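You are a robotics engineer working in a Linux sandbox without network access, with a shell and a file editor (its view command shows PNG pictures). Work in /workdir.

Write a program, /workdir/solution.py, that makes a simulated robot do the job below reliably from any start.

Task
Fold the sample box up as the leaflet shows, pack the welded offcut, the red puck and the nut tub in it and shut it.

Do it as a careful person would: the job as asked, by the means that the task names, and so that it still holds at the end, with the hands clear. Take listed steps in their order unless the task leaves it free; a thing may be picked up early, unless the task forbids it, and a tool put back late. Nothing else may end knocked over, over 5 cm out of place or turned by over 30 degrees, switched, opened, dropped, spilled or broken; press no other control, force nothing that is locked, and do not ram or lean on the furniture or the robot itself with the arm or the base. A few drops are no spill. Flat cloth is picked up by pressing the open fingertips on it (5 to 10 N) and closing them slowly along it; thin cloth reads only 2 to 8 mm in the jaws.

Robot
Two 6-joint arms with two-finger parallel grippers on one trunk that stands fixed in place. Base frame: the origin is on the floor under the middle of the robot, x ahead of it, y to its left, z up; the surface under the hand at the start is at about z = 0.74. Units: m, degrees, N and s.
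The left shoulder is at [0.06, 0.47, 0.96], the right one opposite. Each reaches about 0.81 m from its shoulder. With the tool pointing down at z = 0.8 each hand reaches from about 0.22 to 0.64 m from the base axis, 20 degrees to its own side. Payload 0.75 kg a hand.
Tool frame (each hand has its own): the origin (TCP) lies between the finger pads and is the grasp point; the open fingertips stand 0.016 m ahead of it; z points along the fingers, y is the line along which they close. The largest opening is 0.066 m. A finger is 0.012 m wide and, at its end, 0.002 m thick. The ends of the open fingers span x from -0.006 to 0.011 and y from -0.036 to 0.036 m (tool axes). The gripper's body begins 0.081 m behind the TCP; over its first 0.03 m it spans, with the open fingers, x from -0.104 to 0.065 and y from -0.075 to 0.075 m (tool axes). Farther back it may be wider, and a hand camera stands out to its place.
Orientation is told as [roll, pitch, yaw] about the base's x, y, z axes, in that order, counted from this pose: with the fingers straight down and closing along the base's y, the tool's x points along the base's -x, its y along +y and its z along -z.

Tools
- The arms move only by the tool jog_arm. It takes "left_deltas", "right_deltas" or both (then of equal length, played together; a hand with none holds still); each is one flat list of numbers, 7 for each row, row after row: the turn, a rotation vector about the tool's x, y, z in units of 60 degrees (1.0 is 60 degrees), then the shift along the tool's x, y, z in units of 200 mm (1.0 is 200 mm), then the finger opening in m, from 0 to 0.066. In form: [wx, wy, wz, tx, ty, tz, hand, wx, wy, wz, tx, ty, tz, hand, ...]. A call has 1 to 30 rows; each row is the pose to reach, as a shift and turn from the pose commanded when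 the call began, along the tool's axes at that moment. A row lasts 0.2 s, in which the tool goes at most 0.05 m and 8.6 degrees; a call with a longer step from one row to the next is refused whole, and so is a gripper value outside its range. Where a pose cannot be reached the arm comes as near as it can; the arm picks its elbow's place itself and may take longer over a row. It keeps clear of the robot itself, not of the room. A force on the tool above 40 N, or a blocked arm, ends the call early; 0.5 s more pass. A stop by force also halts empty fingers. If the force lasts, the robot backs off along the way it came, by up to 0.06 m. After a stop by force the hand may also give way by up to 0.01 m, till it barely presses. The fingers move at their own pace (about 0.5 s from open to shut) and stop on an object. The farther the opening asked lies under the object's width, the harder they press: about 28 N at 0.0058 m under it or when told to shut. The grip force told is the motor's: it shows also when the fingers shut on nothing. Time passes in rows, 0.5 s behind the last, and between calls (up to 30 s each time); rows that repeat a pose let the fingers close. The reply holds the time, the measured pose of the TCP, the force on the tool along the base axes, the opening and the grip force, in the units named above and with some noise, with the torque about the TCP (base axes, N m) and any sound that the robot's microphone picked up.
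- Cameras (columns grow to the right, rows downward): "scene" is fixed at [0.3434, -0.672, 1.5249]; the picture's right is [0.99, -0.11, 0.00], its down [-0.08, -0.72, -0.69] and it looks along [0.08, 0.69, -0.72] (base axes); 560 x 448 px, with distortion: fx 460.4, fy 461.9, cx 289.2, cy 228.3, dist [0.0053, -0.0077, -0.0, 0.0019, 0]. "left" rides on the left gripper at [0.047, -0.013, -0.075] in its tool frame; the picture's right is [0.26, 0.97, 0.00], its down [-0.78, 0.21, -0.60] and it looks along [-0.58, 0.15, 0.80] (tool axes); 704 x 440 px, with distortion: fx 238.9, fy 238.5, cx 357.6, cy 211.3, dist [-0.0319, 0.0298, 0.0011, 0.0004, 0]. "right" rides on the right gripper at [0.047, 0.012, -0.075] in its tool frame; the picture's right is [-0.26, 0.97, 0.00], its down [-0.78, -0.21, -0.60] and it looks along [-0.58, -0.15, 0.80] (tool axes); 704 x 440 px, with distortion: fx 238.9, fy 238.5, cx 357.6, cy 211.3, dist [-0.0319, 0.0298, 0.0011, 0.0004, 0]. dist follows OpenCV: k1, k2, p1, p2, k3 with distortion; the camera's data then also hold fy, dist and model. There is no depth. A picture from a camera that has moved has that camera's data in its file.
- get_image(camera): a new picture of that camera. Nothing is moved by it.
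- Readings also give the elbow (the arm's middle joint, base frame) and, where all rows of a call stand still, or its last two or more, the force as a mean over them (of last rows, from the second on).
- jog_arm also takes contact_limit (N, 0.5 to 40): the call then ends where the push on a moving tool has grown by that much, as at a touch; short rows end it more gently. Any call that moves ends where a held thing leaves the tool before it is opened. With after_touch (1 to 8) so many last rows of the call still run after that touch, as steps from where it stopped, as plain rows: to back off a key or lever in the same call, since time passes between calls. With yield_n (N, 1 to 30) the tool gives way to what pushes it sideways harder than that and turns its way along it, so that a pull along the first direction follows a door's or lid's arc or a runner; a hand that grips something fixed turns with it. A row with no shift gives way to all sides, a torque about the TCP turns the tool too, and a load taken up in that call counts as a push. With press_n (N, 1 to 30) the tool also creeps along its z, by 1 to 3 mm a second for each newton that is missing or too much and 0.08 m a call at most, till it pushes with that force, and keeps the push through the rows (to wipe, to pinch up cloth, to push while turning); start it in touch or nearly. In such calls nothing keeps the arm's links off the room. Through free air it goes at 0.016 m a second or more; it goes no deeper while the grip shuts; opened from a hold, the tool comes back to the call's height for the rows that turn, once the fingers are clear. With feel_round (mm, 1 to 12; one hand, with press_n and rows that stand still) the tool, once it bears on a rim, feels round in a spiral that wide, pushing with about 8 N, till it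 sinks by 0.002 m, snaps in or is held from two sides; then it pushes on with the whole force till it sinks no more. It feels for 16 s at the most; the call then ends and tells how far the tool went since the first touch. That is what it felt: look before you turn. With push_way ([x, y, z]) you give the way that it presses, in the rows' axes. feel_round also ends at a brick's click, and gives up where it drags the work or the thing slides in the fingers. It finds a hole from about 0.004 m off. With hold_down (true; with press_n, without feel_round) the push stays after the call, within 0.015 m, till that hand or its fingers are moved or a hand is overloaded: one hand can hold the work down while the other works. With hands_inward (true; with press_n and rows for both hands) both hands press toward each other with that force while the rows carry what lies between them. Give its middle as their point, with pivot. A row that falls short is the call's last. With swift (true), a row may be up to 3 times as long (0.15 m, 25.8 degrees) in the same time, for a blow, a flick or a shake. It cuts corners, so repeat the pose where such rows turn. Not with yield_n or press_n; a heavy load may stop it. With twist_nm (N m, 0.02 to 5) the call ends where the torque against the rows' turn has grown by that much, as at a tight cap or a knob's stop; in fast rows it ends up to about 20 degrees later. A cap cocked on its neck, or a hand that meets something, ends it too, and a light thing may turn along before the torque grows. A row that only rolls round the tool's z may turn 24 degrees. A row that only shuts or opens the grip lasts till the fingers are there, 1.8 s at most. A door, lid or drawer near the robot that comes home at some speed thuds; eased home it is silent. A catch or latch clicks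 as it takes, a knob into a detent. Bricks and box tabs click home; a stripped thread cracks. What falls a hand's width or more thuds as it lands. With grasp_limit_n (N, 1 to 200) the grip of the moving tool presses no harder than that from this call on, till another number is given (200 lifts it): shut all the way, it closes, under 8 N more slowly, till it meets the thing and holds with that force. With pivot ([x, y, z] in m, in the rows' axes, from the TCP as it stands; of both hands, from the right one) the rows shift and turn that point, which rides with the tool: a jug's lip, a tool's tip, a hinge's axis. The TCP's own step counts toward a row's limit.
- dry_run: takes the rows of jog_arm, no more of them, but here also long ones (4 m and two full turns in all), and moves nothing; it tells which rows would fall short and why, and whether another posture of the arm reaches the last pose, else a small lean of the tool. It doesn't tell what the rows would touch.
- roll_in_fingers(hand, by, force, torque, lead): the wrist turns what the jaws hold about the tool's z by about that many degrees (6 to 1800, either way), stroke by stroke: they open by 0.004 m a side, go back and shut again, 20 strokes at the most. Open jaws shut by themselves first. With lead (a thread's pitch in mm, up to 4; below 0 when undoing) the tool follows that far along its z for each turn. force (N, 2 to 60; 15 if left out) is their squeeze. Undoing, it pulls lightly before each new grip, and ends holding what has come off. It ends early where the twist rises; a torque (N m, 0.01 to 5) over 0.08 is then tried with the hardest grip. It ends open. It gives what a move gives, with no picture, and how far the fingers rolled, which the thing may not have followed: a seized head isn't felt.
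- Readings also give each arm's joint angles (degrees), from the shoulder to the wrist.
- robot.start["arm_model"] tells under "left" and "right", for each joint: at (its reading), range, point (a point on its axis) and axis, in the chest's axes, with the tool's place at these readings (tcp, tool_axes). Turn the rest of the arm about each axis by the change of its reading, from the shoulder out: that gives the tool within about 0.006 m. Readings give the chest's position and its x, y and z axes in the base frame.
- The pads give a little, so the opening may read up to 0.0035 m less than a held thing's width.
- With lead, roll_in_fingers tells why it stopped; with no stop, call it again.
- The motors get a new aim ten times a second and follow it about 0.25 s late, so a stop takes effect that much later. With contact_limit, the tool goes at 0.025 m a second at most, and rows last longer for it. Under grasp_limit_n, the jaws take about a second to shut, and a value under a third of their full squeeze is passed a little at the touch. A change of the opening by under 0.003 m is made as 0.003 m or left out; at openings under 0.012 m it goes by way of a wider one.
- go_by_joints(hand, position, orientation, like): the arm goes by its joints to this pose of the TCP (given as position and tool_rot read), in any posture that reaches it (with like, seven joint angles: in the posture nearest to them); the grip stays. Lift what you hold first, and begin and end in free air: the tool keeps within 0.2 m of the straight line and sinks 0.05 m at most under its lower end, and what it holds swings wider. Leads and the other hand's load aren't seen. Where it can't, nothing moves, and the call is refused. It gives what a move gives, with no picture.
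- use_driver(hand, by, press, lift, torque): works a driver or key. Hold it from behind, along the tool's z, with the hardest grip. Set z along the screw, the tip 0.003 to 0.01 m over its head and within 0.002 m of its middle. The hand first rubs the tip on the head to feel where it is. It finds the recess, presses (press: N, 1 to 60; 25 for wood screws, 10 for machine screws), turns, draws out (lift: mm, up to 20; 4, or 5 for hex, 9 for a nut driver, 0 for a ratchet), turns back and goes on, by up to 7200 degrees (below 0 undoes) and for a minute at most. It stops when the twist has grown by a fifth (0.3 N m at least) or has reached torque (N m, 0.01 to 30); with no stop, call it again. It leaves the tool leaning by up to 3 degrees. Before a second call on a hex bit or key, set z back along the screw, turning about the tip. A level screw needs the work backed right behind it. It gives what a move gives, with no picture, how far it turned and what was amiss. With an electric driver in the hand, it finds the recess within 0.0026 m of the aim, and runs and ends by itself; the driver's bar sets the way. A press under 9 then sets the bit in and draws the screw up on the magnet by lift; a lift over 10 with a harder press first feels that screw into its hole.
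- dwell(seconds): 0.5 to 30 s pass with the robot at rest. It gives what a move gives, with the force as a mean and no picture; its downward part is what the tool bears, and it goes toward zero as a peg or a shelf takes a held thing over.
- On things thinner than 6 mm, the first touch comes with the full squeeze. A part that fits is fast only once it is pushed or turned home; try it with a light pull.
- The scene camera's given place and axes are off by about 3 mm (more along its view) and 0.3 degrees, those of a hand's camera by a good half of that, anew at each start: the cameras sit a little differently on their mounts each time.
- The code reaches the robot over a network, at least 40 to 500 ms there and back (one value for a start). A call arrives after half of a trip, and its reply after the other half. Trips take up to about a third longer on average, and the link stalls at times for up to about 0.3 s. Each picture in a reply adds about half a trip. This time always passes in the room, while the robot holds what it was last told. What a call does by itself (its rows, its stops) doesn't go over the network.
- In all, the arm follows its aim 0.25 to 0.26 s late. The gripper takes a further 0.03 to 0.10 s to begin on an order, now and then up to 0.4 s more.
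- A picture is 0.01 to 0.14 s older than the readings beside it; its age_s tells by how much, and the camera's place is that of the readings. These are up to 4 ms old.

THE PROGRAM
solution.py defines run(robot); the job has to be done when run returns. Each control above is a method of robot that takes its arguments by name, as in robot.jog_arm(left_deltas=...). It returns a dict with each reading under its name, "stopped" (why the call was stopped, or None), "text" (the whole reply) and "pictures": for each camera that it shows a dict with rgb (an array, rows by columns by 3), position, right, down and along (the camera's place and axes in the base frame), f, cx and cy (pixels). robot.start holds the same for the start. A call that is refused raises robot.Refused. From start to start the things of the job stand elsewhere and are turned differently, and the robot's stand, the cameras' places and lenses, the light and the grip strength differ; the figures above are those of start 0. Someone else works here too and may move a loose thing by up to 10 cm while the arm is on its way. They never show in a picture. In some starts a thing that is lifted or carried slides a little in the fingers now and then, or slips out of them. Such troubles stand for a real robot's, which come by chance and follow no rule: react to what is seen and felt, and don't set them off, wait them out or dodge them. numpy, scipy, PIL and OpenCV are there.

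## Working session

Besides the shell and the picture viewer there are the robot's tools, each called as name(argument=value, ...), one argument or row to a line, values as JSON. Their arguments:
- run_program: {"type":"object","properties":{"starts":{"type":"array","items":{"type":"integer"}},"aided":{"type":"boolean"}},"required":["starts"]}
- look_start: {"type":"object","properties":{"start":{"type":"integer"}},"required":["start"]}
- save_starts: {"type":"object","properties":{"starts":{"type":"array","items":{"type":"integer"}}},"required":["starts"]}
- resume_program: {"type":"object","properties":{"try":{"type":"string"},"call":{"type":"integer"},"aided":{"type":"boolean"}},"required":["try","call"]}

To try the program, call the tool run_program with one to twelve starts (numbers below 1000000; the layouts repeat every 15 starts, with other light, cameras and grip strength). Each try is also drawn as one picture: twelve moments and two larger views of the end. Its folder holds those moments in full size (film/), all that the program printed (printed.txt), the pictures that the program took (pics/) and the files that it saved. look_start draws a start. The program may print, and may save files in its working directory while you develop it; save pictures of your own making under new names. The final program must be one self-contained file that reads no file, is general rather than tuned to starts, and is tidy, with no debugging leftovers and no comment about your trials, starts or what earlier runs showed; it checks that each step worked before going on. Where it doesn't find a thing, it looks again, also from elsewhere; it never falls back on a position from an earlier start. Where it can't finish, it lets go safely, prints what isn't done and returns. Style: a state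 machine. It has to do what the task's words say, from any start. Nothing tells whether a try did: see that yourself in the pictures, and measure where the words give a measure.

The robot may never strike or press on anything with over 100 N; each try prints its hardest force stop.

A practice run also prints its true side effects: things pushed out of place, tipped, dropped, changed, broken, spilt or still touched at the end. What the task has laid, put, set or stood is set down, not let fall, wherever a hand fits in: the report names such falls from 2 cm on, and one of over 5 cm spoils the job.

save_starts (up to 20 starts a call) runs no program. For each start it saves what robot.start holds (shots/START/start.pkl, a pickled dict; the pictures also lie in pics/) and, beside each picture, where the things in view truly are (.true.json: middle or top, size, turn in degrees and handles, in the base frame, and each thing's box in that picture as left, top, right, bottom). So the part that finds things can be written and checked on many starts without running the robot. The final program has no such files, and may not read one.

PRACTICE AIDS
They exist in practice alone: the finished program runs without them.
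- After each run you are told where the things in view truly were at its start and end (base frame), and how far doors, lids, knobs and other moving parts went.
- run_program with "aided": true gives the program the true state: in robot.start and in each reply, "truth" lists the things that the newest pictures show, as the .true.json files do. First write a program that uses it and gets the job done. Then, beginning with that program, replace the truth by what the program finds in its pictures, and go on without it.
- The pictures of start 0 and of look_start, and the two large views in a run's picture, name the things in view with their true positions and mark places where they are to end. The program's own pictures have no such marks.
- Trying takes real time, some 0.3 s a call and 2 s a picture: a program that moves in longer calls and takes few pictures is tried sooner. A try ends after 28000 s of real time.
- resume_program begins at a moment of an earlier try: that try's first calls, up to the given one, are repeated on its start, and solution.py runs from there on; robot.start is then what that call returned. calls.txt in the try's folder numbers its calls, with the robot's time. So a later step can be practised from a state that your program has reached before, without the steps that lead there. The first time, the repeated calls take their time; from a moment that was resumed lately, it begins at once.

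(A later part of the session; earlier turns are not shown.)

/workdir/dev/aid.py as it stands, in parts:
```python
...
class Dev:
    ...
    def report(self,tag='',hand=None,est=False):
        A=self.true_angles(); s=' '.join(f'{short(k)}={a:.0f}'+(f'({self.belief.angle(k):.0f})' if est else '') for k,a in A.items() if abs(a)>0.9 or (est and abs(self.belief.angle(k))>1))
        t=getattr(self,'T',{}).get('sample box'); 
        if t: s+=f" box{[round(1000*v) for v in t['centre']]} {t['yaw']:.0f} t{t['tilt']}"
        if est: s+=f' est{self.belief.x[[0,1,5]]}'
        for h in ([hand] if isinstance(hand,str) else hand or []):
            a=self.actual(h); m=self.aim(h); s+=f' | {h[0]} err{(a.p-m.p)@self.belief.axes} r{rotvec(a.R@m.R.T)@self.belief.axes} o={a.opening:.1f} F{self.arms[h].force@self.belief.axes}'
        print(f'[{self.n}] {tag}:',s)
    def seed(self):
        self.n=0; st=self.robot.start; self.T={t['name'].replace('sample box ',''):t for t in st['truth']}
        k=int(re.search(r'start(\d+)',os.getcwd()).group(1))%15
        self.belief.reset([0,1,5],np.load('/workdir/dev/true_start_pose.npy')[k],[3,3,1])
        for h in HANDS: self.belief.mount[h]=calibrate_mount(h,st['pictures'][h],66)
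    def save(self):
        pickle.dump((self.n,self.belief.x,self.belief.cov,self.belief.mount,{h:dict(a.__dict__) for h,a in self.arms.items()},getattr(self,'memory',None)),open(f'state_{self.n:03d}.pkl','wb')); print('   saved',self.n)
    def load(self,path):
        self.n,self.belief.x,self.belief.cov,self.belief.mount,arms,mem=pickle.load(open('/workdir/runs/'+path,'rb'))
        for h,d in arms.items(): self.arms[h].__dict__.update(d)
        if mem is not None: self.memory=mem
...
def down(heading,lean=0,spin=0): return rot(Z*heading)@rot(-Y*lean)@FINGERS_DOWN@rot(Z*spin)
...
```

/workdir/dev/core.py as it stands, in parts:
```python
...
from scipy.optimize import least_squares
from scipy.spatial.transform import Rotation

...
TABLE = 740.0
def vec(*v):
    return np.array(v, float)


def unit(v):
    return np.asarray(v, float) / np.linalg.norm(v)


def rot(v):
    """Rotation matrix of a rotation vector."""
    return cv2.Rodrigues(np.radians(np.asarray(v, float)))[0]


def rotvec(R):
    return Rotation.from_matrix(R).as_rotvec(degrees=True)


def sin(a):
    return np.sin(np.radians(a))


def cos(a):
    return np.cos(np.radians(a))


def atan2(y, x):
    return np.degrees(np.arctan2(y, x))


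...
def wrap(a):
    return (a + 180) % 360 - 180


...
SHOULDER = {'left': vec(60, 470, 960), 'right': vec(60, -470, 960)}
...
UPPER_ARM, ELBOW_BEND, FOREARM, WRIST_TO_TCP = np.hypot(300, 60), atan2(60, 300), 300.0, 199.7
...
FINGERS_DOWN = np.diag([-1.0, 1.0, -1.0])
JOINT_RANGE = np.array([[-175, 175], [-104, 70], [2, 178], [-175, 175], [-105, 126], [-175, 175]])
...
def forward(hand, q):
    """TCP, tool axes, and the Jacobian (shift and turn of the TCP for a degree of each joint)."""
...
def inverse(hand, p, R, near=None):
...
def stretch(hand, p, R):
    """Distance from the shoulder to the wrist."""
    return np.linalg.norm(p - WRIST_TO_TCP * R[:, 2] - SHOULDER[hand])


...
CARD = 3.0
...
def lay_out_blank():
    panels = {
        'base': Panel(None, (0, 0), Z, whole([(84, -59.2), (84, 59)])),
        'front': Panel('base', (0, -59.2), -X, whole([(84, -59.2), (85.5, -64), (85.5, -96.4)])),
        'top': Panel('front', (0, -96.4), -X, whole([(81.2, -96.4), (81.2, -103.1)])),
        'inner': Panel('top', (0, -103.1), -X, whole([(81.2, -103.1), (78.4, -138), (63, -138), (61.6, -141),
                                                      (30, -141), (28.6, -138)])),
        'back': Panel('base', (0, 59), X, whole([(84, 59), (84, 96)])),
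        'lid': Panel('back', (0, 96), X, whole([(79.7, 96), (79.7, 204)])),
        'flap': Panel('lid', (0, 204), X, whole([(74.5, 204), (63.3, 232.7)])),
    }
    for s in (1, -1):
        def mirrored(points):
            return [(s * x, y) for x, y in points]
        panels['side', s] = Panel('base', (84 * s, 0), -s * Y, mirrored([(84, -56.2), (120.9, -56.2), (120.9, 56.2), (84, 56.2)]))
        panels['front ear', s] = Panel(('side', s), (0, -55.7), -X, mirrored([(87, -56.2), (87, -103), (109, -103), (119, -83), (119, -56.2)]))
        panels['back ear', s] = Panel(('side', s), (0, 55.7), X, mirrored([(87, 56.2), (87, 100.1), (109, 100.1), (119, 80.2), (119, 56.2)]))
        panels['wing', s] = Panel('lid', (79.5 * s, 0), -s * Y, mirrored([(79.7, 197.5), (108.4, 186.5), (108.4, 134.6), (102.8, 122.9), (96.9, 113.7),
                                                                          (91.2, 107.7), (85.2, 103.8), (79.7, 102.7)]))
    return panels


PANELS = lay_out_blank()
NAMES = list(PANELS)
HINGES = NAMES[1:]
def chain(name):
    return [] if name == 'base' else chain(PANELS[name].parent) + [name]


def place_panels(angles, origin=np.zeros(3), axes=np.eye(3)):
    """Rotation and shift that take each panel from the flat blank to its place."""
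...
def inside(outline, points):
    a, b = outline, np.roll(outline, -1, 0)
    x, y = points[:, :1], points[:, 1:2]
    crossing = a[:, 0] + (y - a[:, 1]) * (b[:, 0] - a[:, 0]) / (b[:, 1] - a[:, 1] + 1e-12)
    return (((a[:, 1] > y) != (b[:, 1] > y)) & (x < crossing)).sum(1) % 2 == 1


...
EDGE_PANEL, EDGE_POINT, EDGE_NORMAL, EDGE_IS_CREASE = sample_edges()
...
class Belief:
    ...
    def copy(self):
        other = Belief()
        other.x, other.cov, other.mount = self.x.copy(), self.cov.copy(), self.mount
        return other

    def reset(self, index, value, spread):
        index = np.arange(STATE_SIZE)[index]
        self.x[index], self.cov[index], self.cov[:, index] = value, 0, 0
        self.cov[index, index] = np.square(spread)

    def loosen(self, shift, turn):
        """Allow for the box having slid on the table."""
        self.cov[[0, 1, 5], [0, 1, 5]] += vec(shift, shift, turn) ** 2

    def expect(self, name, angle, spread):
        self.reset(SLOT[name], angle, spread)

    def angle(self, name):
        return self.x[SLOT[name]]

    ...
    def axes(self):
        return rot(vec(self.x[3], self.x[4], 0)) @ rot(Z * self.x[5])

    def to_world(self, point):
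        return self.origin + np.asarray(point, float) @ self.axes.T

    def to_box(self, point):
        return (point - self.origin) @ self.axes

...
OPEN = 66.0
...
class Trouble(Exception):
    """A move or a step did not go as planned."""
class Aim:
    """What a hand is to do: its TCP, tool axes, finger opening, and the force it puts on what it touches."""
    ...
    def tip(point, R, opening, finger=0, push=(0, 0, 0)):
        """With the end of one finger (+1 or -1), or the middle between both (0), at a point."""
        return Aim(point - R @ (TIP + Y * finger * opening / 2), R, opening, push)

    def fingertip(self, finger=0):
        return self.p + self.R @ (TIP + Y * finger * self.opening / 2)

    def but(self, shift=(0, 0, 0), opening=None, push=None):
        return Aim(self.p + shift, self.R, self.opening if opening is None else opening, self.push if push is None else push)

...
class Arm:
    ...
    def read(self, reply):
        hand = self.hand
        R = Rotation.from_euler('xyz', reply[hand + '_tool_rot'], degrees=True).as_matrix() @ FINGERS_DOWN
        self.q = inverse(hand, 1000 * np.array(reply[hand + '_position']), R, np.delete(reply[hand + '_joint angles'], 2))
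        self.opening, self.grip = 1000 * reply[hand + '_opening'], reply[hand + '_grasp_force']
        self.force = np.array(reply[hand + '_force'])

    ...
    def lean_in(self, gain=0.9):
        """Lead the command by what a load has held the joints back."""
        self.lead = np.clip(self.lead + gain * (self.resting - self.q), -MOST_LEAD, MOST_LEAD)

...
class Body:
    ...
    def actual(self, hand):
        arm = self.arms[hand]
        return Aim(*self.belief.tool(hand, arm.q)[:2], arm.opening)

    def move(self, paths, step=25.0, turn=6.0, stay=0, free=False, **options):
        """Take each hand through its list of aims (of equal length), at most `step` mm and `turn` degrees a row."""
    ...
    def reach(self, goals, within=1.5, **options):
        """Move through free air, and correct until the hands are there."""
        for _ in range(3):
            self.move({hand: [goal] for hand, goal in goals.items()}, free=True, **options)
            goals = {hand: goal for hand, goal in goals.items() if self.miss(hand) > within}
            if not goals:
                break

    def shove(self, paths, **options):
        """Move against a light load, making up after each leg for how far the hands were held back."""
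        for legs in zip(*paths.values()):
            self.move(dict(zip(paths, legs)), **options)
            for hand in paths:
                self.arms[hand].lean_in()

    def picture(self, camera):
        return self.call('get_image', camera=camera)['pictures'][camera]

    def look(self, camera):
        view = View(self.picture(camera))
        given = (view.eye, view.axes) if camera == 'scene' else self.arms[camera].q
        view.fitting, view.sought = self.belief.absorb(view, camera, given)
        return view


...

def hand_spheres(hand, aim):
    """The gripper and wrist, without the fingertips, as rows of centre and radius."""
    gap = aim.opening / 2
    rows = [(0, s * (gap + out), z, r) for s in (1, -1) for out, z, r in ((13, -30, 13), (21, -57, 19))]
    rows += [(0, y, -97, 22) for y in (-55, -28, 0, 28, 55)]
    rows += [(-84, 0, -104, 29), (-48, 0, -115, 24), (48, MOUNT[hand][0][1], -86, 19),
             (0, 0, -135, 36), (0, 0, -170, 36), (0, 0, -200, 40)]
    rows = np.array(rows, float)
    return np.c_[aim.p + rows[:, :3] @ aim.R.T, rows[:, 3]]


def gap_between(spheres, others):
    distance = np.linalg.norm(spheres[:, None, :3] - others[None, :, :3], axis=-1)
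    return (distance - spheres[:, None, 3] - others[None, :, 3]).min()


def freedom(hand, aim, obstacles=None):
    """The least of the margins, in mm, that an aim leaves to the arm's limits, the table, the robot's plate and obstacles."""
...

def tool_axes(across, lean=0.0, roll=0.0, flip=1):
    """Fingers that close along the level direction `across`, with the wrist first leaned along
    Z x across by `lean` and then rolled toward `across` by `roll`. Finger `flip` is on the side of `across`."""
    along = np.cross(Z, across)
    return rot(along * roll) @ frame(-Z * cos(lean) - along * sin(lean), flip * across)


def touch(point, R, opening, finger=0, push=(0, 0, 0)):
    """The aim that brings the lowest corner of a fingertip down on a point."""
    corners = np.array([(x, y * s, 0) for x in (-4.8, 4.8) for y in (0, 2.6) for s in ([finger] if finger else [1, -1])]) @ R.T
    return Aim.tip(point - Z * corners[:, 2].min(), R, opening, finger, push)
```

View /workdir/v/layouts.png

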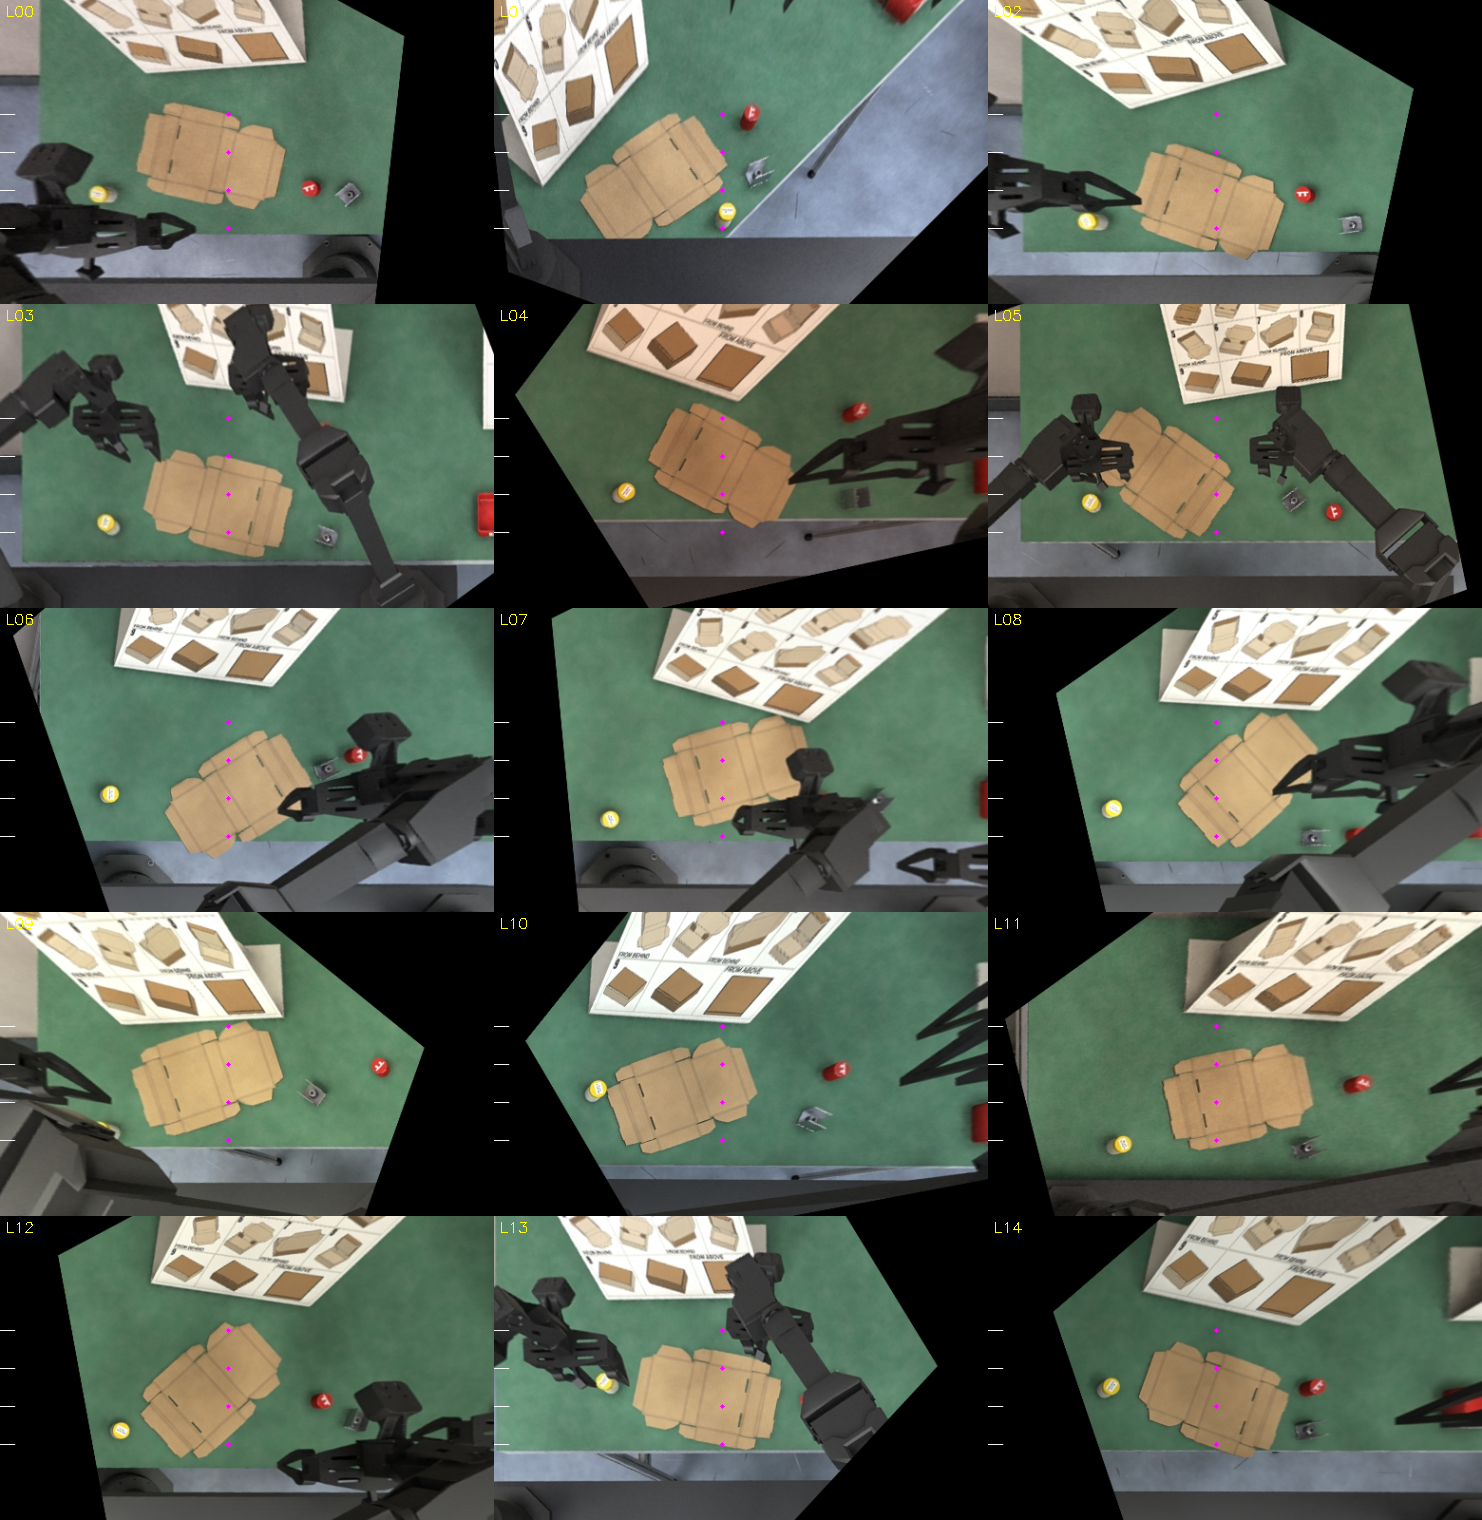

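```bash
cd /workdir; cp dev/steps.py dev/steps_old.py; cat > dev/steps.py <<'E'
from core import *
import itertools

# ---------------------------------------------------------------- skills

PRESS = 19.0      # holds the card down whichever way the joints' friction acts
LEVEL = -1.0      # the roll at which one fingertip is on the card and the other just over the table
NOTHING = np.zeros((0, 4))


def surface_points(number, spacing=22):
    grid = np.mgrid[-121:121:spacing, -141:233:spacing].reshape(2, -1).T
    grid = grid[inside(PANELS[NAMES[number]].outline, grid)]
    return np.r_[np.c_[grid, np.full(len(grid), CARD / 2)], EDGE_POINT[EDGE_PANEL == number][::4]]


SURFACE = {name: surface_points(number) for number, name in enumerate(NAMES)}


def other(hand):
    return 'left' if hand == 'right' else 'right'


def kind(name):
    return name if isinstance(name, str) else name[0]


def outward(name):
    """The way from a panel's crease to its far edge on the flat blank."""
    return np.cross(Z, PANELS[name].axis)


def length(name):
    return ((PANELS[name].outline - PANELS[name].pivot[:2]) @ outward(name)[:2]).max()


def crease_spots(name, beyond=0.0):
    """Places along a crease at which to work on it, so far beyond it."""
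    places = {'side': (0, -35, 35), 'wing': (160, 145, 175), 'front ear': (98,), 'back ear': (101,)}.get(kind(name), (0, -40, 40))
    along = abs(PANELS[name].axis) * (name[1] if 'ear' in kind(name) else 1)
    return [PANELS[name].pivot * [1, 1, 0] + along * place + outward(name) * beyond for place in places]


def parked(hand):
    side = np.sign(SHOULDER[hand][1])
    return Aim([330, side * 330, 980], rot(Z * -side * 30) @ FINGERS_DOWN, OPEN)


def carried(aim, before, after):
    """The aim that lies to the box after a change as it did before."""
    return Aim(after.to_world(before.to_box(aim.p)), after.axes @ before.axes.T @ aim.R, aim.opening, aim.push)


def leaning(hand, point, lean, swing=0.0):
    """Tool axes with the wrist leaned from over a point toward the shoulder, or `swing` beside that way."""
    way = point - SHOULDER[hand]
    return rot(Z * (atan2(way[1], way[0]) + swing)) @ rot(-Y * lean) @ FINGERS_DOWN


def within_reach(hand, aim):
    """The aim, drawn toward the shoulder if it lies too far from it."""
    excess = stretch(hand, aim.p, aim.R) - 592
    return aim.but(unit(SHOULDER[hand] - (aim.p - WRIST_TO_TCP * aim.R[:, 2])) * excess) if excess > 0 else aim


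def swept(hand, aims):
    return np.concatenate([hand_spheres(hand, aim) for aim in aims])


def best(options, what, count=None):
    """Of options (room, cost, plan), the plan with the best mix of room and cost."""
    options = sorted((o for o in options if o[0] > 0), key=lambda o: o[1] - min(o[0], 30))
    if not options:
        raise Trouble(f'no room to {what}')
    return options[:count] if count else options[0][2]


class Straddle:
    """Folding a flap up with one hand: one finger pins the panel that the flap is hinged to, and the
    other takes the flap's edge along by friction while the hand rolls about the pinning fingertip."""

    def __init__(self, name, hand, spot, lean, flip):
        self.name, self.hand, self.spot, self.lean, self.flip = name, hand, spot, lean, flip
        self.outward, self.length = outward(name), length(name)
        self.inset = min(60.5 - self.length, 25)
        self.most = 38 if 'ear' in kind(name) else 27

    def aim(self, belief, roll, opening, lift=0.0, push=PRESS):
        R = tool_axes(belief.axes @ self.outward, self.lean, -roll, self.flip)
        pin = belief.to_world(self.spot - self.outward * self.inset + Z * (CARD + lift))
        return touch(pin, R, opening, -self.flip, -Z * push)

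    def edge(self, angle):
        """The flap's lower outer corner, from the pinning fingertip: outward and up."""
        return vec(self.inset + self.length * cos(angle) + 1.5 * sin(angle), self.length * sin(angle) - 1.5 - 1.5 * cos(angle))

    def grip(self, angle, depth):
        """Roll and opening that bring the flap to an angle, with its edge at least so far up the outer finger."""
        edge = self.edge(angle)
        roll = np.clip(atan2(edge[1], edge[0]) - np.degrees(np.arcsin(min(1, depth / np.linalg.norm(edge)))), LEVEL, self.most)
        if angle - roll > 90:
            return roll, self.inset * (cos(roll) + sin(roll) * cos(angle - roll) / sin(angle - roll)) + 1.5
        return roll, edge @ [cos(roll), sin(roll)] - 0.1 * (edge @ [-sin(roll), cos(roll)])

    def stroke(self, belief, start, end):
        depth = min(self.edge(start)[1] + CARD, 17)
        grips = [self.grip(angle, depth) for angle in np.linspace(start, end, int((end - start) / 7) + 2)]
        return [self.aim(belief, roll, max(opening - 5, 3)) for roll, opening in grips]

    def outline(self, belief):
        return [self.aim(belief, LEVEL, OPEN, 45), self.aim(belief, LEVEL, OPEN), self.aim(belief, self.most, OPEN), self.aim(belief, self.most, 3)]


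class Hands(Body):
    """What the hands can do with the box."""

    def __init__(self, robot):
        super().__init__(robot)
        self.surroundings = NOTHING

    def box_points(self, angles=None):
        placed = place_panels({**self.belief.angles, **(angles or {})}, self.belief.origin, self.belief.axes)
        points = np.concatenate([SURFACE[name] @ R.T + t for name, (R, t) in placed.items()])
        return np.c_[points, np.full(len(points), CARD / 2)]

    def room(self, hand, aims, obstacles):
        obstacles = np.r_[self.surroundings, obstacles]
        least = np.inf
        for aim in aims:
            least = min(least, freedom(hand, aim, obstacles))
            if least <= 0:
                break
        return least

    def travel(self, goals, height=None):
        """Take the hands through free air to the goals: up, across by their joints, and down."""
        height = height or self.box_points()[:, 2].max() + 35
        paths = {}
        for hand, goal in goals.items():
            start = self.aim(hand).but(push=np.zeros(3))
            ends = [within_reach(hand, aim.but(Z * max(0, height - min(aim.fingertip(1)[2], aim.fingertip(-1)[2])))) for aim in (start, goal)]
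            a, b = (inverse(hand, aim.p, aim.R) for aim in ends)
            paths[hand] = [ends[0]]
            for share in np.linspace(0, 1, 7)[1:]:
                R = forward(hand, a + (b - a) * share)[1]
                paths[hand].append(within_reach(hand, Aim(ends[0].p + (ends[1].p - ends[0].p) * share, R, goal.opening)))
            paths[hand].append(goal)
        self.move(paths, step=40, turn=8, stay=1, free=True, grasp_limit_n=200)

    def park(self, *hands):
        goals = {hand: parked(hand) for hand in hands if np.linalg.norm(self.aim(hand).p - parked(hand).p) > 20}
        if goals:
            self.travel(goals)

    def approach(self, hand, aim, height):
        """Bring a hand over an aim and look; returns the aim, moved along with what the look has corrected."""
        before = self.belief.copy()
        self.travel({hand: within_reach(hand, aim.but(Z * height, push=np.zeros(3)))})
        self.look(hand)
        return carried(aim, before, self.belief)

    def let_up(self, hand, lift=0.0):
        """Take a press off, and the fingers up by `lift`."""
        eased = self.aim(hand).but(push=np.zeros(3))
        self.move({hand: [eased, within_reach(hand, eased.but(Z * lift))]}, step=15, free=lift > 10, stay=1)

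    def let_go(self, hand, opening=45):
        self.move({hand: [self.aim(hand).but(opening=opening, push=np.zeros(3))]}, stay=2)
        self.let_up(hand, 50)

    # ---- pressing

    def plan_pin(self, hand, spots, obstacles):
        """The ways in which a hand's closed fingers can press on one of some spots of the flat card."""
        for spot, lean, swing, spin in itertools.product(spots, (0, 15, 25, 35, 45), (0, -30, 30, -60, 60), (0, -45, 45)):
            if lean or not swing:
                point = self.belief.to_world(spot + Z * CARD)
                aim = touch(point, leaning(hand, point, lean, swing) @ rot(Z * spin), 0, push=-Z * PRESS)
                yield self.room(hand, [aim, aim.but(Z * 45)], obstacles), 0.25 * lean + 0.05 * abs(swing) + 0.05 * abs(spin), aim

    def press(self, hand, aim):
        aim = self.approach(hand, aim, 45)
        eased = aim.but(push=np.zeros(3))
        self.reach({hand: eased.but(Z * 7)}, within=2.5, step=15)
        self.move({hand: [eased, aim]}, step=4, stay=1)
        self.report('pressed', hand)

    # ---- pinching

    def pinch_aims(self, name):
        """The ways in which a hand can take a raised side wall or ear by its faces, each with its cost."""
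        across = self.belief.axes @ outward(name)
        spots = [spot + X * name[1] * 4 for spot in crease_spots(name)] if 'ear' in kind(name) else crease_spots(name)
        for spot, lean, roll, flip in itertools.product(spots, range(-40, 41, 10), (0, 12), (1, -1)):
            point = self.belief.to_world(spot + Z * 6 + outward(name) * 4 * sin(roll))
            yield 0.25 * abs(lean) + 0.5 * roll, touch(point, tool_axes(across, lean, roll, flip), 0)

    def pinch(self, hand, aim, opening=45):
        aim = self.approach(hand, aim.but(opening=opening), 50)
        self.reach({hand: aim}, within=2, step=15)
        self.move({hand: [aim.but(opening=0)]}, stay=2)
        self.report('pinched', hand)

    # ---- folding a flap with one hand

    def plan_straddle(self, name):
        obstacles = self.box_points()
        options = []
        for hand, (rank, spot), lean, flip in itertools.product(HANDS, enumerate(crease_spots(name)), (0, -10, 10, -18, 18, -25, 25, -32, 32), (1, -1)):
            fold = Straddle(name, hand, spot, lean, flip)
            options.append((self.room(hand, fold.outline(self.belief), obstacles), 0.6 * abs(lean) + 3 * (rank > 0), fold))
        return best(options, f'fold the {kind(name)}')

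    def straddle(self, name, ends):
        belief, fold = self.belief, self.plan_straddle(name)
        hand = fold.hand
        print('   straddle', hand, fold.spot, fold.lean, fold.flip)
        self.park(other(hand))
        self.travel({hand: fold.aim(belief, LEVEL, OPEN, 45, 0)})
        self.look(hand)
        self.reach({hand: fold.aim(belief, LEVEL, OPEN, 8, 0)}, step=15)
        self.look(hand)
        self.move({hand: [fold.aim(belief, LEVEL, OPEN, 0, 0), fold.aim(belief, LEVEL, OPEN)]}, step=4, stay=1)
        for end in ends:
            belief.loosen(1, 0.5)
            self.look(hand)
            self.report('pinned', hand, True)
            path = fold.stroke(belief, max(belief.angle(name), 0), end)
            self.move({hand: path[:1]}, turn=4, step=5, stay=3, grasp_limit_n=12)
            self.move({hand: path}, turn=4, step=5, stay=3)
            self.report('stroke', hand)
            self.move({hand: [fold.aim(belief, fold.most, OPEN), fold.aim(belief, LEVEL, OPEN)]}, turn=5, step=8, stay=1, grasp_limit_n=200)
            belief.expect(name, min(0.66 * end - 10, 75), 15)
        self.let_up(hand, 50)
        belief.loosen(2, 1)
        self.look(hand)
        self.report('straddled', hand, True)

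    # ---- moving the blank by a handle

    def carry(self, handle, place):
        """Slide the box on the table to a place (x, y, heading)."""
        belief, steps = self.belief, []
        start = belief.x[[0, 1, 5]]
        for share in np.linspace(0, 1, 5):
            steps.append(belief.copy())
            steps[-1].x[[0, 1, 5]] = start + share * vec(*(place[:2] - start[:2]), wrap(place[2] - start[2]))
        obstacles = self.box_points()
        hand, aim = best(((min(self.room(hand, [aim.but(opening=45)], obstacles),
                               self.room(hand, [carried(aim, belief, step) for step in steps[2::2]], NOTHING)), cost, (hand, aim))
                          for hand in HANDS for cost, aim in self.pinch_aims(handle)), 'move the box')
        self.park(other(hand))
        self.pinch(hand, aim)
        held = self.aim(hand)
        self.move({hand: [carried(held, belief, step).but(Z * 2) for step in steps] + [carried(held, belief, steps[-1])]}, step=12, turn=4, stay=1)
        self.let_go(hand)
        belief.x[[0, 1, 5]] = steps[-1].x[[0, 1, 5]]
        belief.loosen(6, 4)
        self.look(hand)
        self.report('carried', hand, True)

    # ---- breaking a fresh crease with both hands

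    def swing(self, aim, name, angles, share):
        """The aims that carry a pinched point round a crease, with the hand taking a share of the turn."""
        pivot, axis = self.belief.to_world(PANELS[name].pivot), self.belief.axes @ PANELS[name].axis
        return [Aim(pivot + rot(axis * angle) @ (aim.p - pivot), rot(axis * angle * share) @ aim.R, aim.opening) for angle in angles]

    def swung_points(self, name, angle):
        pivot, axis = self.belief.to_world(PANELS[name].pivot), self.belief.axes @ PANELS[name].axis
        points = self.box_points()
        swung = pivot + (points[:, :3] - pivot) @ rot(axis * angle).T
        return np.r_[points, np.c_[swung, points[:, 3]][swung[:, 2] > TABLE]]

    def bend(self, name, handle, angle, share):
        """One hand pins the card on one side of a crease, and the other swings what is on its other side by a handle."""
        belief = self.belief
        lifted = name in chain(handle)
        angles = np.linspace(0, angle if lifted else -angle, 9)
        spots = crease_spots(name, -70) + crease_spots(name, -110) if lifted else crease_spots(name, 7)
        flat, raised = self.box_points(), self.box_points({name: angle}) if lifted else self.swung_points(name, -angle)
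        grips = best(((min(self.room(hand, [aim.but(opening=45)], flat), self.room(hand, self.swing(aim, name, angles[4::4], share), NOTHING)), cost, (hand, aim))
                      for hand in HANDS for cost, aim in self.pinch_aims(handle)), f'take the {kind(handle)}', 60)
        options = []
        for room, cost, (hand, aim) in sum(([g for g in grips if g[2][0] == hand][:5:2] for hand in HANDS), []):
            obstacles = np.r_[raised, swept(hand, self.swing(aim.but(opening=45), name, angles[::2], share))]
            options += [(min(room, o[0]), cost + o[1], (hand, aim, o[2])) for o in self.plan_pin(other(hand), spots, obstacles)]
        hand, grip, pin = best(options, f'bend the {kind(name)}')
        print('   bend', name, hand, belief.to_box(grip.fingertip()), grip.R[:, 2] @ belief.axes * 10, 'pin', belief.to_box(pin.fingertip()), pin.R[:, 2] @ belief.axes * 10, max(min(o[0], 30) - o[1] for o in options))
        before = belief.copy()
        self.park(other(hand))
        self.pinch(hand, grip)
        self.press(other(hand), carried(pin, before, belief))
        path = self.swing(self.aim(hand), name, angles, share)
        for part in (path[1:4], path[4:7], path[7:]):
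            self.move({hand: part}, step=12, turn=4, stay=1)
            self.report('swung', [hand, other(hand)])
        if not lifted:
            self.move({hand: path[::-1]}, step=15, stay=1)
        self.let_go(hand)
        self.let_up(other(hand), 50)
        belief.loosen(4, 2)
        belief.expect(name, 0.66 * angle - 17, 10)
        self.look(other(hand))
        self.look(hand)
        self.report('bent', None, True)

    # ---- ears

    def ear_point(self, name, angle, face):
        """Where the middle of the closed fingers is, level with an ear's top edge, when they touch its outer (-1) or inner face."""
        R, t = place_panels({PANELS[name].parent: 90, name: angle}, self.belief.origin, self.belief.axes)[name]
        pivot = PANELS[name].pivot
        return R @ vec(name[1] * 116, pivot[1] + np.sign(pivot[1]) * 29, CARD / 2 + 10.5 * face) + t

    def ear_path(self, hand, name, angles, lean, face):
        R = leaning(hand, self.ear_point(name, 70, face), lean)
        return [Aim.tip(self.ear_point(name, angle, face) + R[:, 2] * 19, R, 0) for angle in angles]

    def turn_ear(self, name, end):
        """One hand holds the side wall upright and down, and the other pushes its ear round."""
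        belief, wall = self.belief, PANELS[name].parent
        face = 1 if end < belief.angle(name) else -1
        start = belief.angle(name) + 18 * face
        obstacles = self.box_points({wall: 90})
        options = []
        for hand in HANDS:
            grips = best([(self.room(hand, [aim.but(opening=45)], obstacles), cost, aim) for cost, aim in self.pinch_aims(wall)] + [(1e-3, 1e3, None)], '', 8)
            for (room, cost, grip), lean in itertools.product(grips, range(5, 45, 5)):
                if grip is not None:
                    path = self.ear_path(other(hand), name, np.linspace(start, end, 4), lean, face)
                    options.append((min(room, self.room(other(hand), path, np.r_[obstacles, hand_spheres(hand, grip)])), cost + 0.5 * lean, (hand, grip, lean)))
        holder, grip, lean = best(options, f'turn the {kind(name)}')
        hand = other(holder)
        print('   ear', name, holder, belief.to_box(grip.fingertip()), grip.R[:, 2] @ belief.axes * 10, 'lean', lean)
        self.park(hand)
        self.pinch(holder, grip)
        self.move({holder: [self.aim(holder).but(-Z * 3), self.aim(holder).but(-Z * 3, push=-Z * 15)]}, stay=1)
        rest = belief.angle(wall)
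        belief.expect(wall, 88, 6)
        belief.loosen(3, 2)
        self.travel({hand: self.ear_path(hand, name, [start], lean, face)[0].but(Z * 40)})
        self.look(hand)
        self.reach({hand: self.ear_path(hand, name, [start], lean, face)[0]}, within=3, step=15)
        self.report('beside ear', hand, True)
        for part in np.array_split(np.linspace(start, end, 13)[1:], 3):
            self.shove({hand: [self.ear_path(hand, name, part, lean, face)]}, step=8)
            self.report('pushed', hand)
        back = self.ear_path(hand, name, [end + 45 * face], lean, face)[0]
        self.move({hand: [back, within_reach(hand, back.but(Z * 45))]}, step=12, free=True)
        self.let_go(holder)
        belief.expect(name, 72 if face < 0 else 0, 12)
        belief.expect(wall, max(rest, 50), 8)
        belief.loosen(3, 2)
        self.look(hand)
        self.look(holder)
        self.report('ear', None, True)
E
python3 - <<'E'
s=open('/workdir/dev/core.py').read()
old=s[s.index("    def shove(self"):s.index("    def picture(self")]
new='''    def shove(self, paths, **options):
        """Move against a light load, and make up for how far the hands were held back."""
        self.move(paths, **options)
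        for hand in paths:
            self.arms[hand].lean_in()

'''
s=s.replace(old,new)
open('/workdir/dev/core.py','w').write(s)
s=open('/workdir/dev/steps.py').read()
s=s.replace("self.shove({hand: [self.ear_path(hand, name, part, lean, face)]}, step=8)","self.shove({hand: self.ear_path(hand, name, part, lean, face)}, step=8)")
open('/workdir/dev/steps.py','w').write(s)
E
cat > solution.py <<'E'
import sys; sys.path.insert(0,'/workdir/dev')
from aid import *
from steps import *
class D(Dev,Hands): pass
def run(robot):
    try: job(robot)
    except Trouble as e: print('TROUBLE',e)
    print(' '*3000)
def job(robot):
    b=D(robot); b.seed(); B=b.belief
    b.park(*HANDS); b.look('scene'); b.look('left'); b.look('right'); b.report('start',None,True)
    near=-1 if B.axes[0,0]>0 else 1
    E=('front ear',near)
    b.straddle(E,(50,140)); b.save()
    b.carry(E,vec(405,45*near,0 if near<0 else 180)); b.save()
    b.bend(('side',-near),E,60,1.0); b.save()
E
python3 - <<'E'
import sys,time; sys.path.insert(0,'/workdir/dev')
from steps import *
for n in HINGES: print(n,outward(n),length(n),crease_spots(n)[0])
E
```

```text
front [ 0. -1.  0.] 37.2 [  0.  -59.2   0. ]
top [ 0. -1.  0.] 6.699999999999989 [  0.  -96.4   0. ]
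inner [ 0. -1.  0.] 37.900000000000006 [   0.  -103.1    0. ]
back [0. 1. 0.] 37.0 [ 0. 59.  0.]
lid [0. 1. 0.] 108.0 [ 0. 96.  0.]
flap [0. 1. 0.] 28.69999999999999 [  0. 204.   0.]
('side', 1) [1. 0. 0.] 36.900000000000006 [84.  0.  0.]
('front ear', 1) [ 0. -1.  0.] 47.3 [ 98.  -55.7   0. ]
('back ear', 1) [0. 1. 0.] 44.39999999999999 [101.   55.7   0. ]
('wing', 1) [1. 0. 0.] 28.900000000000006 [ 79.5 160.    0. ]
('side', -1) [-1.  0.  0.] 36.900000000000006 [-84.   0.   0.]
('front ear', -1) [ 0. -1.  0.] 47.3 [-98.  -55.7   0. ]
('back ear', -1) [0. 1. 0.] 44.39999999999999 [-101.    55.7    0. ]
('wing', -1) [-1.  0.  0.] 28.900000000000006 [-79.5 160.    0. ]
```

```bash
cd /workdir; cat > dev/mock.py <<'E'
"""kinematic stand-in: no physics, the belief's expectations are taken as true"""
import sys,pickle,time; sys.path.insert(0,'/workdir/dev')
from core import *
np.set_printoptions(precision=0,suppress=True,linewidth=220)
class R0:
    def __init__(s,k): s.start=pickle.load(open(f'/workdir/shots/{k}/start.pkl','rb'))
class Mock:
    t=0; n=0; quiet=True
    def call(self,control,**kw):
        self.n+=1
        if control=='jog_arm':
            self.t+=0.7+0.2*max(len(v)//7 for k,v in kw.items() if k.endswith('deltas'))
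            for k,v in kw.items():
                if k.endswith('deltas'):
                    r=np.array(v).reshape(-1,7); d=np.diff(np.r_[np.zeros((1,7)),r],axis=0)
                    if np.linalg.norm(d[:,3:6],axis=1).max()*200>50: print('!! step too long')
                    Rs=[np.eye(3)]+[rot(x*60) for x in r[:,:3]]
                    if max(np.linalg.norm(rotvec(a.T@b)) for a,b in zip(Rs,Rs[1:]))>8.6: print('!! turn too long')
            for a in self.arms.values(): a.q=a.resting.copy(); a.opening=a.aimed_opening
            g=gap_between(*[hand_spheres(h,self.actual(h)) for h in HANDS])
            if g<3: print('!! hands gap',round(g))
        return {'stopped':None}
    def look(self,*a,**k): self.t+=0.3
    def picture(self,*a,**k): pass
    def report(self,tag='',*a,**k):
        if not self.quiet: print(tag)
    def save(self): print('  t',round(self.t),'n',self.n)
    def seed(self):
        self.belief.reset([0,1,5],np.load('/workdir/dev/true_start_pose.npy')[self.k],[3,3,1])
def make(cls,k):
    b=type('M',(Mock,cls),{})(R0(k)); b.k=k; return b
E
cat > dev/m1.py <<'E'
from mock import *
from steps import *
for k in map(int,sys.argv[1:]):
    print('=====',k); t0=time.time()
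    b=make(Hands,k); b.seed(); B=b.belief
    try:
        b.park(*HANDS)
        near=-1 if B.axes[0,0]>0 else 1
        E=('front ear',near)
        b.straddle(E,(50,140))
        b.carry(E,vec(405,45*near,0 if near<0 else 180))
        b.bend(('side',-near),E,60,1.0)
        b.bend(('wing',-near),E,60,1.0)
        b.bend(('side',near),E,85,0.5)
        b.straddle(('side',-near),(145,))
        b.turn_ear(E,-45)
        b.straddle(('side',near),(145,))
        b.bend(('wing',near),('side',-near),60,0.7)
        b.turn_ear(E,150); b.turn_ear(('front ear',-near),150)
        b.bend('front',('side',near),60,1.0)
        b.turn_ear(('back ear',near),150); b.turn_ear(('back ear',-near),150)
        b.straddle(('wing',near),(145,)); b.straddle(('wing',-near),(145,))
        b.bend('flap',('side',near),60,1.0)
        b.straddle('flap',(145,))
    except Trouble as e: print('TROUBLE',e)
    b.save(); print('cpu',time.time()-t0)
E
python3 dev/m1.py 13
```

```text
===== 13
   straddle left [-98. -56.   0.] -10 -1
TROUBLE no room to take the front ear
  t 51 n 18
cpu 0.25739192962646484
```

```bash
cd /workdir; python3 - <<'E'
s=open('dev/steps.py').read()
s=s.replace("range(-40, 41, 10), (0, 12), (1, -1)):","range(-50, 51, 10), (0, 12, 24), (1, -1)):")
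open('dev/steps.py','w').write(s)
s=open('dev/m1.py').read()
s=s.replace("""        b.bend(('side',near),E,85,0.5)
        b.straddle(('side',-near),(145,))
        b.turn_ear(E,-45)
        b.straddle(('side',near),(145,))
        b.bend(('wing',near),('side',-near),60,0.7)
""","""        b.straddle(('side',-near),(145,))
        b.bend(('side',near),('side',-near),60,0.7)
        b.bend(('wing',near),('side',-near),60,0.7)
        b.straddle(('side',near),(88,))
        b.turn_ear(E,-45)
        b.straddle(('side',near),(145,))
""")
open('dev/m1.py','w').write(s)
E
python3 dev/m1.py 13
```

```text
===== 13
   straddle left [-98. -56.   0.] -10 -1
TROUBLE no room to bend the side
  t 51 n 18
cpu 0.3878183364868164
```

```bash
cd /workdir; cat > dev/m2.py <<'E'
from mock import *
from steps import *
b=make(Hands,13); b.seed(); B=b.belief
for pose in ((405,-45,0),(385,-45,0),(405,-45,-15),(405,-45,15),(405,0,0),(405,-20,0)):
  B.x[[0,1,5]]=pose; B.expect(('front ear',-1),72,1)
  for name,handle,angle,share in ((('side',1),('front ear',-1),60,1),(('wing',1),('front ear',-1),60,1)):
    angles=np.linspace(0,-angle,9); flat,raised=b.box_points(),b.swung_points(name,-angle)
    for hand in HANDS:
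        G=sorted(((min(b.room(hand,[aim.but(opening=45)],flat),b.room(hand,b.swing(aim,name,angles[4::4],share),NOTHING)),cost,aim) for cost,aim in b.pinch_aims(handle)),key=lambda o:o[1]-min(o[0],30))
        r,c,aim=G[0]
        sw=swept(hand,b.swing(aim.but(opening=45),name,angles[::2],share))
        out=[]
        for ob in (NOTHING,raised,np.r_[raised,sw]):
            P=max(b.plan_pin(other(hand),crease_spots(name,7),ob),key=lambda o:min(o[0],30)-o[1])
            out.append((round(P[0]),B.to_box(P[2].fingertip())[1].round(),P[2].R[:,2]@B.axes*10))
        print(pose,name,hand,round(r),aim.R[:,2]@B.axes*10,*out)
E
python3 dev/m2.py
```

```text
(405, -45, 0) ('side', 1) left -35 [ 8.  0. -6.] (32, np.float64(-35.0), array([ 3.,  3., -9.])) (13, np.float64(-35.0), array([-1.,  4., -9.])) (6, np.float64(-35.0), array([-1.,  6., -8.]))
(405, -45, 0) ('side', 1) right 2 [ 0.  4. -9.] (17, np.float64(35.0), array([ 4., -4., -8.])) (-8, np.float64(0.0), array([ 3., -3., -9.])) (-8, np.float64(0.0), array([ 3., -3., -9.]))
(405, -45, 0) ('wing', 1) left -37 [ 6.  0. -8.] (-5, np.float64(145.0), array([ 4.,  6., -7.])) (-18, np.float64(145.0), array([ 3.,  5., -8.])) (-18, np.float64(145.0), array([ 3.,  5., -8.]))
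(405, -45, 0) ('wing', 1) right 4 [ 0.  4. -9.] (31, np.float64(160.0), array([  2.,  -2., -10.])) (22, np.float64(175.0), array([-1., -6., -8.])) (22, np.float64(175.0), array([-1., -6., -8.]))
(385, -45, 0) ('side', 1) left -35 [ 6.  0. -8.] (34, np.float64(-35.0), array([ 3.,  3., -9.])) (15, np.float64(-35.0), array([ -1.,   3., -10.])) (9, np.float64(-35.0), array([-1.,  6., -8.]))
(385, -45, 0) ('side', 1) right 15 [ 0.  4. -9.] (22, np.float64(35.0), array([ 4., -4., -8.])) (-3, np.float64(0.0), array([ 3., -3., -9.])) (-3, np.float64(0.0), array([ 3., -3., -9.]))
(385, -45, 0) ('wing', 1) left -35 [ 6.  0. -8.] (1, np.float64(145.0), array([ 4.,  6., -7.])) (-15, np.float64(145.0), array([ 3.,  5., -8.])) (-15, np.float64(145.0), array([ 3.,  5., -8.]))
(385, -45, 0) ('wing', 1) right 15 [ 0.  4. -9.] (36, np.float64(160.0), array([  2.,  -2., -10.])) (24, np.float64(175.0), array([-1., -6., -8.])) (24, np.float64(175.0), array([-1., -6., -8.]))
(405, -45, -15) ('side', 1) left -26 [ 6.  0. -8.] (30, np.float64(-35.0), array([  1.,   2., -10.])) (22, np.float64(-35.0), array([-2.,  4., -9.])) (22, np.float64(-35.0), array([-3.,  5., -8.]))
(405, -45, -15) ('side', 1) right 16 [ -0.   2. -10.] (8, np.float64(35.0), array([ 5., -3., -8.])) (-3, np.float64(35.0), array([ 3., -5., -8.])) (-3, np.float64(35.0), array([ 3., -5., -8.]))
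(405, -45, -15) ('wing', 1) left -26 [ 6.  0. -8.] (-5, np.float64(145.0), array([ 3.,  6., -7.])) (-18, np.float64(145.0), array([ 2.,  5., -8.])) (-18, np.float64(145.0), array([ 2.,  5., -8.]))
(405, -45, -15) ('wing', 1) right 16 [ -0.   2. -10.] (27, np.float64(175.0), array([ 4., -2., -9.])) (5, np.float64(175.0), array([ 1., -7., -7.])) (5, np.float64(175.0), array([ 1., -7., -7.]))
(405, -45, 15) ('side', 1) left -62 [ 8. -0. -6.] (24, np.float64(-35.0), array([ 4.,  2., -9.])) (-4, np.float64(-35.0), array([  0.,   3., -10.])) (-4, np.float64(-35.0), array([  0.,   3., -10.]))
(405, -45, 15) ('side', 1) right 9 [ 6.  3. -7.] (18, np.float64(35.0), array([ 2., -4., -9.])) (-1, np.float64(35.0), array([ -0.,  -3., -10.])) (-1, np.float64(35.0), array([ -0.,  -3., -10.]))
(405, -45, 15) ('wing', 1) left -62 [ 8. -0. -6.] (0, np.float64(145.0), array([ 5.,  5., -7.])) (-14, np.float64(145.0), array([ 2.,  7., -7.])) (-14, np.float64(145.0), array([ 2.,  7., -7.]))
(405, -45, 15) ('wing', 1) right 9 [ 6.  3. -7.] (33, np.float64(175.0), array([  0.,   0., -10.])) (28, np.float64(175.0), array([ -1.,  -2., -10.])) (28, np.float64(175.0), array([ -1.,  -2., -10.]))
(405, 0, 0) ('side', 1) left -13 [ 5.  0. -9.] (21, np.float64(-35.0), array([ 3.,  3., -9.])) (1, np.float64(-35.0), array([-1.,  6., -8.])) (-2, np.float64(-35.0), array([-1.,  4., -9.]))
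(405, 0, 0) ('side', 1) right 0 [ 3.  4. -9.] (21, np.float64(35.0), array([ 3., -3., -9.])) (1, np.float64(35.0), array([-1., -6., -8.])) (1, np.float64(35.0), array([-1., -6., -8.]))
(405, 0, 0) ('wing', 1) left -12 [ 5.  0. -9.] (-35, np.float64(145.0), array([ 4.,  6., -7.])) (-43, np.float64(145.0), array([ 3.,  5., -8.])) (-43, np.float64(145.0), array([ 3.,  5., -8.]))
(405, 0, 0) ('wing', 1) right 0 [ 3.  4. -9.] (40, np.float64(160.0), array([  2.,  -2., -10.])) (8, np.float64(175.0), array([  0.,   0., -10.])) (8, np.float64(175.0), array([  0.,   0., -10.]))
(405, -20, 0) ('side', 1) left -15 [ 6.  0. -8.] (26, np.float64(-35.0), array([ 3.,  3., -9.])) (5, np.float64(-35.0), array([-1.,  4., -9.])) (6, np.float64(-35.0), array([-1.,  6., -8.]))
(405, -20, 0) ('side', 1) right -1 [-3.  0. -9.] (20, np.float64(35.0), array([ 4., -4., -8.])) (-5, np.float64(0.0), array([ 3., -3., -9.])) (-5, np.float64(0.0), array([ 3., -3., -9.]))
(405, -20, 0) ('wing', 1) left -15 [ 6.  0. -8.] (-17, np.float64(145.0), array([ 4.,  6., -7.])) (-40, np.float64(160.0), array([ 3.,  5., -8.])) (-40, np.float64(160.0), array([ 3.,  5., -8.]))
(405, -20, 0) ('wing', 1) right -1 [-3.  0. -9.] (36, np.float64(160.0), array([  2.,  -2., -10.])) (23, np.float64(175.0), array([-1., -7., -7.])) (23, np.float64(175.0), array([-1., -7., -7.]))
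```

```bash
cd /workdir; python3 - <<'E'
s=open('dev/core.py').read()
old=s[s.index("def hand_spheres"):s.index("def tool_axes")]
new='''FINGER_SPHERES = np.array([(0, s * out, z, r) for s in (1, -1) for out, z, r in ((13, -30, 13), (21, -57, 19))], float)
BODY_SPHERES = np.array([(0, y, -97, 22) for y in (-55, -28, 0, 28, 55)]
                        + [(-84, 0, -104, 29), (-48, 0, -115, 24), (48, 0, -86, 24), (0, 0, -135, 36), (0, 0, -170, 36), (0, 0, -200, 40)], float)


def hand_spheres(aim):
    """The gripper and wrist, without the fingertips, as rows of centre and radius."""
    rows = np.concatenate([FINGER_SPHERES, BODY_SPHERES])
    rows[:4, 1] += np.sign(rows[:4, 1]) * aim.opening / 2
    rows[:, :3] = aim.p + rows[:, :3] @ aim.R.T
    return rows


def gap_between(spheres, others):
    return (cdist(spheres[:, :3], others[:, :3]) - spheres[:, 3:] - others[:, 3]).min(initial=np.inf)


def freedom(hand, aim, obstacles):
    """The least of the margins, in mm, that an aim leaves to the arm's limits, the table, the robot's plate and obstacles."""
    margin = 590 - stretch(hand, aim.p, aim.R)
    if margin <= 0:
        return margin
    q = inverse(hand, aim.p, aim.R)
    spheres = hand_spheres(aim)
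    centres, radii = spheres[:, :3], spheres[:, 3]
    to_plate = np.hypot(np.maximum(centres[:, 0] - 177, 0), np.maximum(centres[:, 2] - 830, 0)) - radii
    return min(margin, 2 * (np.minimum(q - JOINT_RANGE[:, 0], JOINT_RANGE[:, 1] - q).min() - 8), 2 * (q[4] - 8),
               to_plate.min() - 18, 3 * ((centres[:, 2] - radii).min() - TABLE - 6), 2 * gap_between(spheres, obstacles))


'''
s=s.replace(old,new).replace("from scipy.spatial.transform","from scipy.spatial.distance import cdist\nfrom scipy.spatial.transform")
open('dev/core.py','w').write(s)
for f in ('dev/steps.py','dev/mock.py'):
    s=open(f).read()
    s=s.replace("hand_spheres(hand, aim)","hand_spheres(aim)").replace("hand_spheres(hand, grip)","hand_spheres(grip)").replace("hand_spheres(h,self","hand_spheres(self").replace("def swept(hand, aims)","def swept(aims)").replace("swept(hand, self","swept(self")
    open(f,'w').write(s)
s=open('dev/steps.py').read()
s=s.replace("""    def bend(self, name, handle, angle, share):
        \"\"\"One hand pins the card on one side of a crease, and the other swings what is on its other side by a handle.\"\"\"
        belief = self.belief
""","""    def plan_bend(self, name, handle, angle, share):
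""")
old=s[s.index("        hand, grip, pin = best(options, f'bend"):s.index("        before = belief.copy()\n        self.park(other(hand))\n        self.pinch(hand, grip)")]
new='''        return options

    def bend(self, name, handle, angle, share):
        """One hand pins the card on one side of a crease, and the other swings what is on its other side by a handle."""
        belief = self.belief
        lifted = name in chain(handle)
        angles = np.linspace(0, angle if lifted else -angle, 9)
        options = self.plan_bend(name, handle, angle, share)
        hand, grip, pin = best(options, f'bend the {kind(name)}')
        print('   bend', name, hand, belief.to_box(grip.fingertip()), grip.R[:, 2] @ belief.axes * 10, 'pin', belief.to_box(pin.fingertip()), pin.R[:, 2] @ belief.axes * 10, best(options, '', 1)[0][0])
'''
s=s.replace(old,new)
s=s.replace("itertools.product(spots, (0, 15, 25, 35, 45), (0, -30, 30, -60, 60), (0, -45, 45))","itertools.product(spots, (0, 12, 22, 32, 42), (0, -25, 25, -50, 50), (0, -45, 45))")
open('dev/steps.py','w').write(s)
E
cat > dev/m2.py <<'E'
from mock import *
from steps import *
import itertools
b=make(Hands,13); b.seed(); B=b.belief
def score(f):
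    try: return max(o[0] for o in f())
    except Trouble: return -99
FE,BE=('front ear',-1),('back ear',-1)
for name,handle,angle,share in ((('side',1),FE,48,1),(('side',1),BE,48,1),(('wing',1),FE,48,1),(('wing',1),BE,48,1)):
    B.x[6:21]=0; B.expect(handle,72,1); print(name,handle)
    for x in (360,390,420):
        row=[]
        for yaw in (-25,0,25):
            for y in (-70,-35,0):
                B.x[[0,1,5]]=x,y,yaw; row.append(round(score(lambda:b.plan_bend(name,handle,angle,share))))
            row.append('|')
        print(x,*row,flush=True)
E
time python3 dev/m2.py
```

```text
('side', 1) ('front ear', -1)
360 -3 -3 0 | 5 12 16 | 28 26 5 |
390 -3 -5 -1 | 0 7 15 | 25 19 12 |
420 -11 -1 -1 | 0 -2 10 | 19 24 9 |
('side', 1) ('back ear', -1)
360 -3 2 5 | -99 13 8 | 16 11 0 |
390 8 11 10 | 4 16 14 | 12 4 -1 |
420 2 7 7 | 5 12 10 | 6 -1 -1 |
('wing', 1) ('front ear', -1)
360 4 14 17 | 18 18 16 | 28 27 5 |
390 -1 4 14 | 27 21 25 | 21 19 12 |
420 0 0 2 | 23 24 16 | 27 29 8 |
('wing', 1) ('back ear', -1)
360 3 0 0 | -99 -7 -9 | 0 0 -1 |
390 1 -6 -4 | -7 -1 -12 | -3 -1 -5 |
420 -1 -12 -24 | -1 -1 -29 | -1 -4 -11 |
real	0m12.993s
user	0m13.079s
sys	0m0.074s
```

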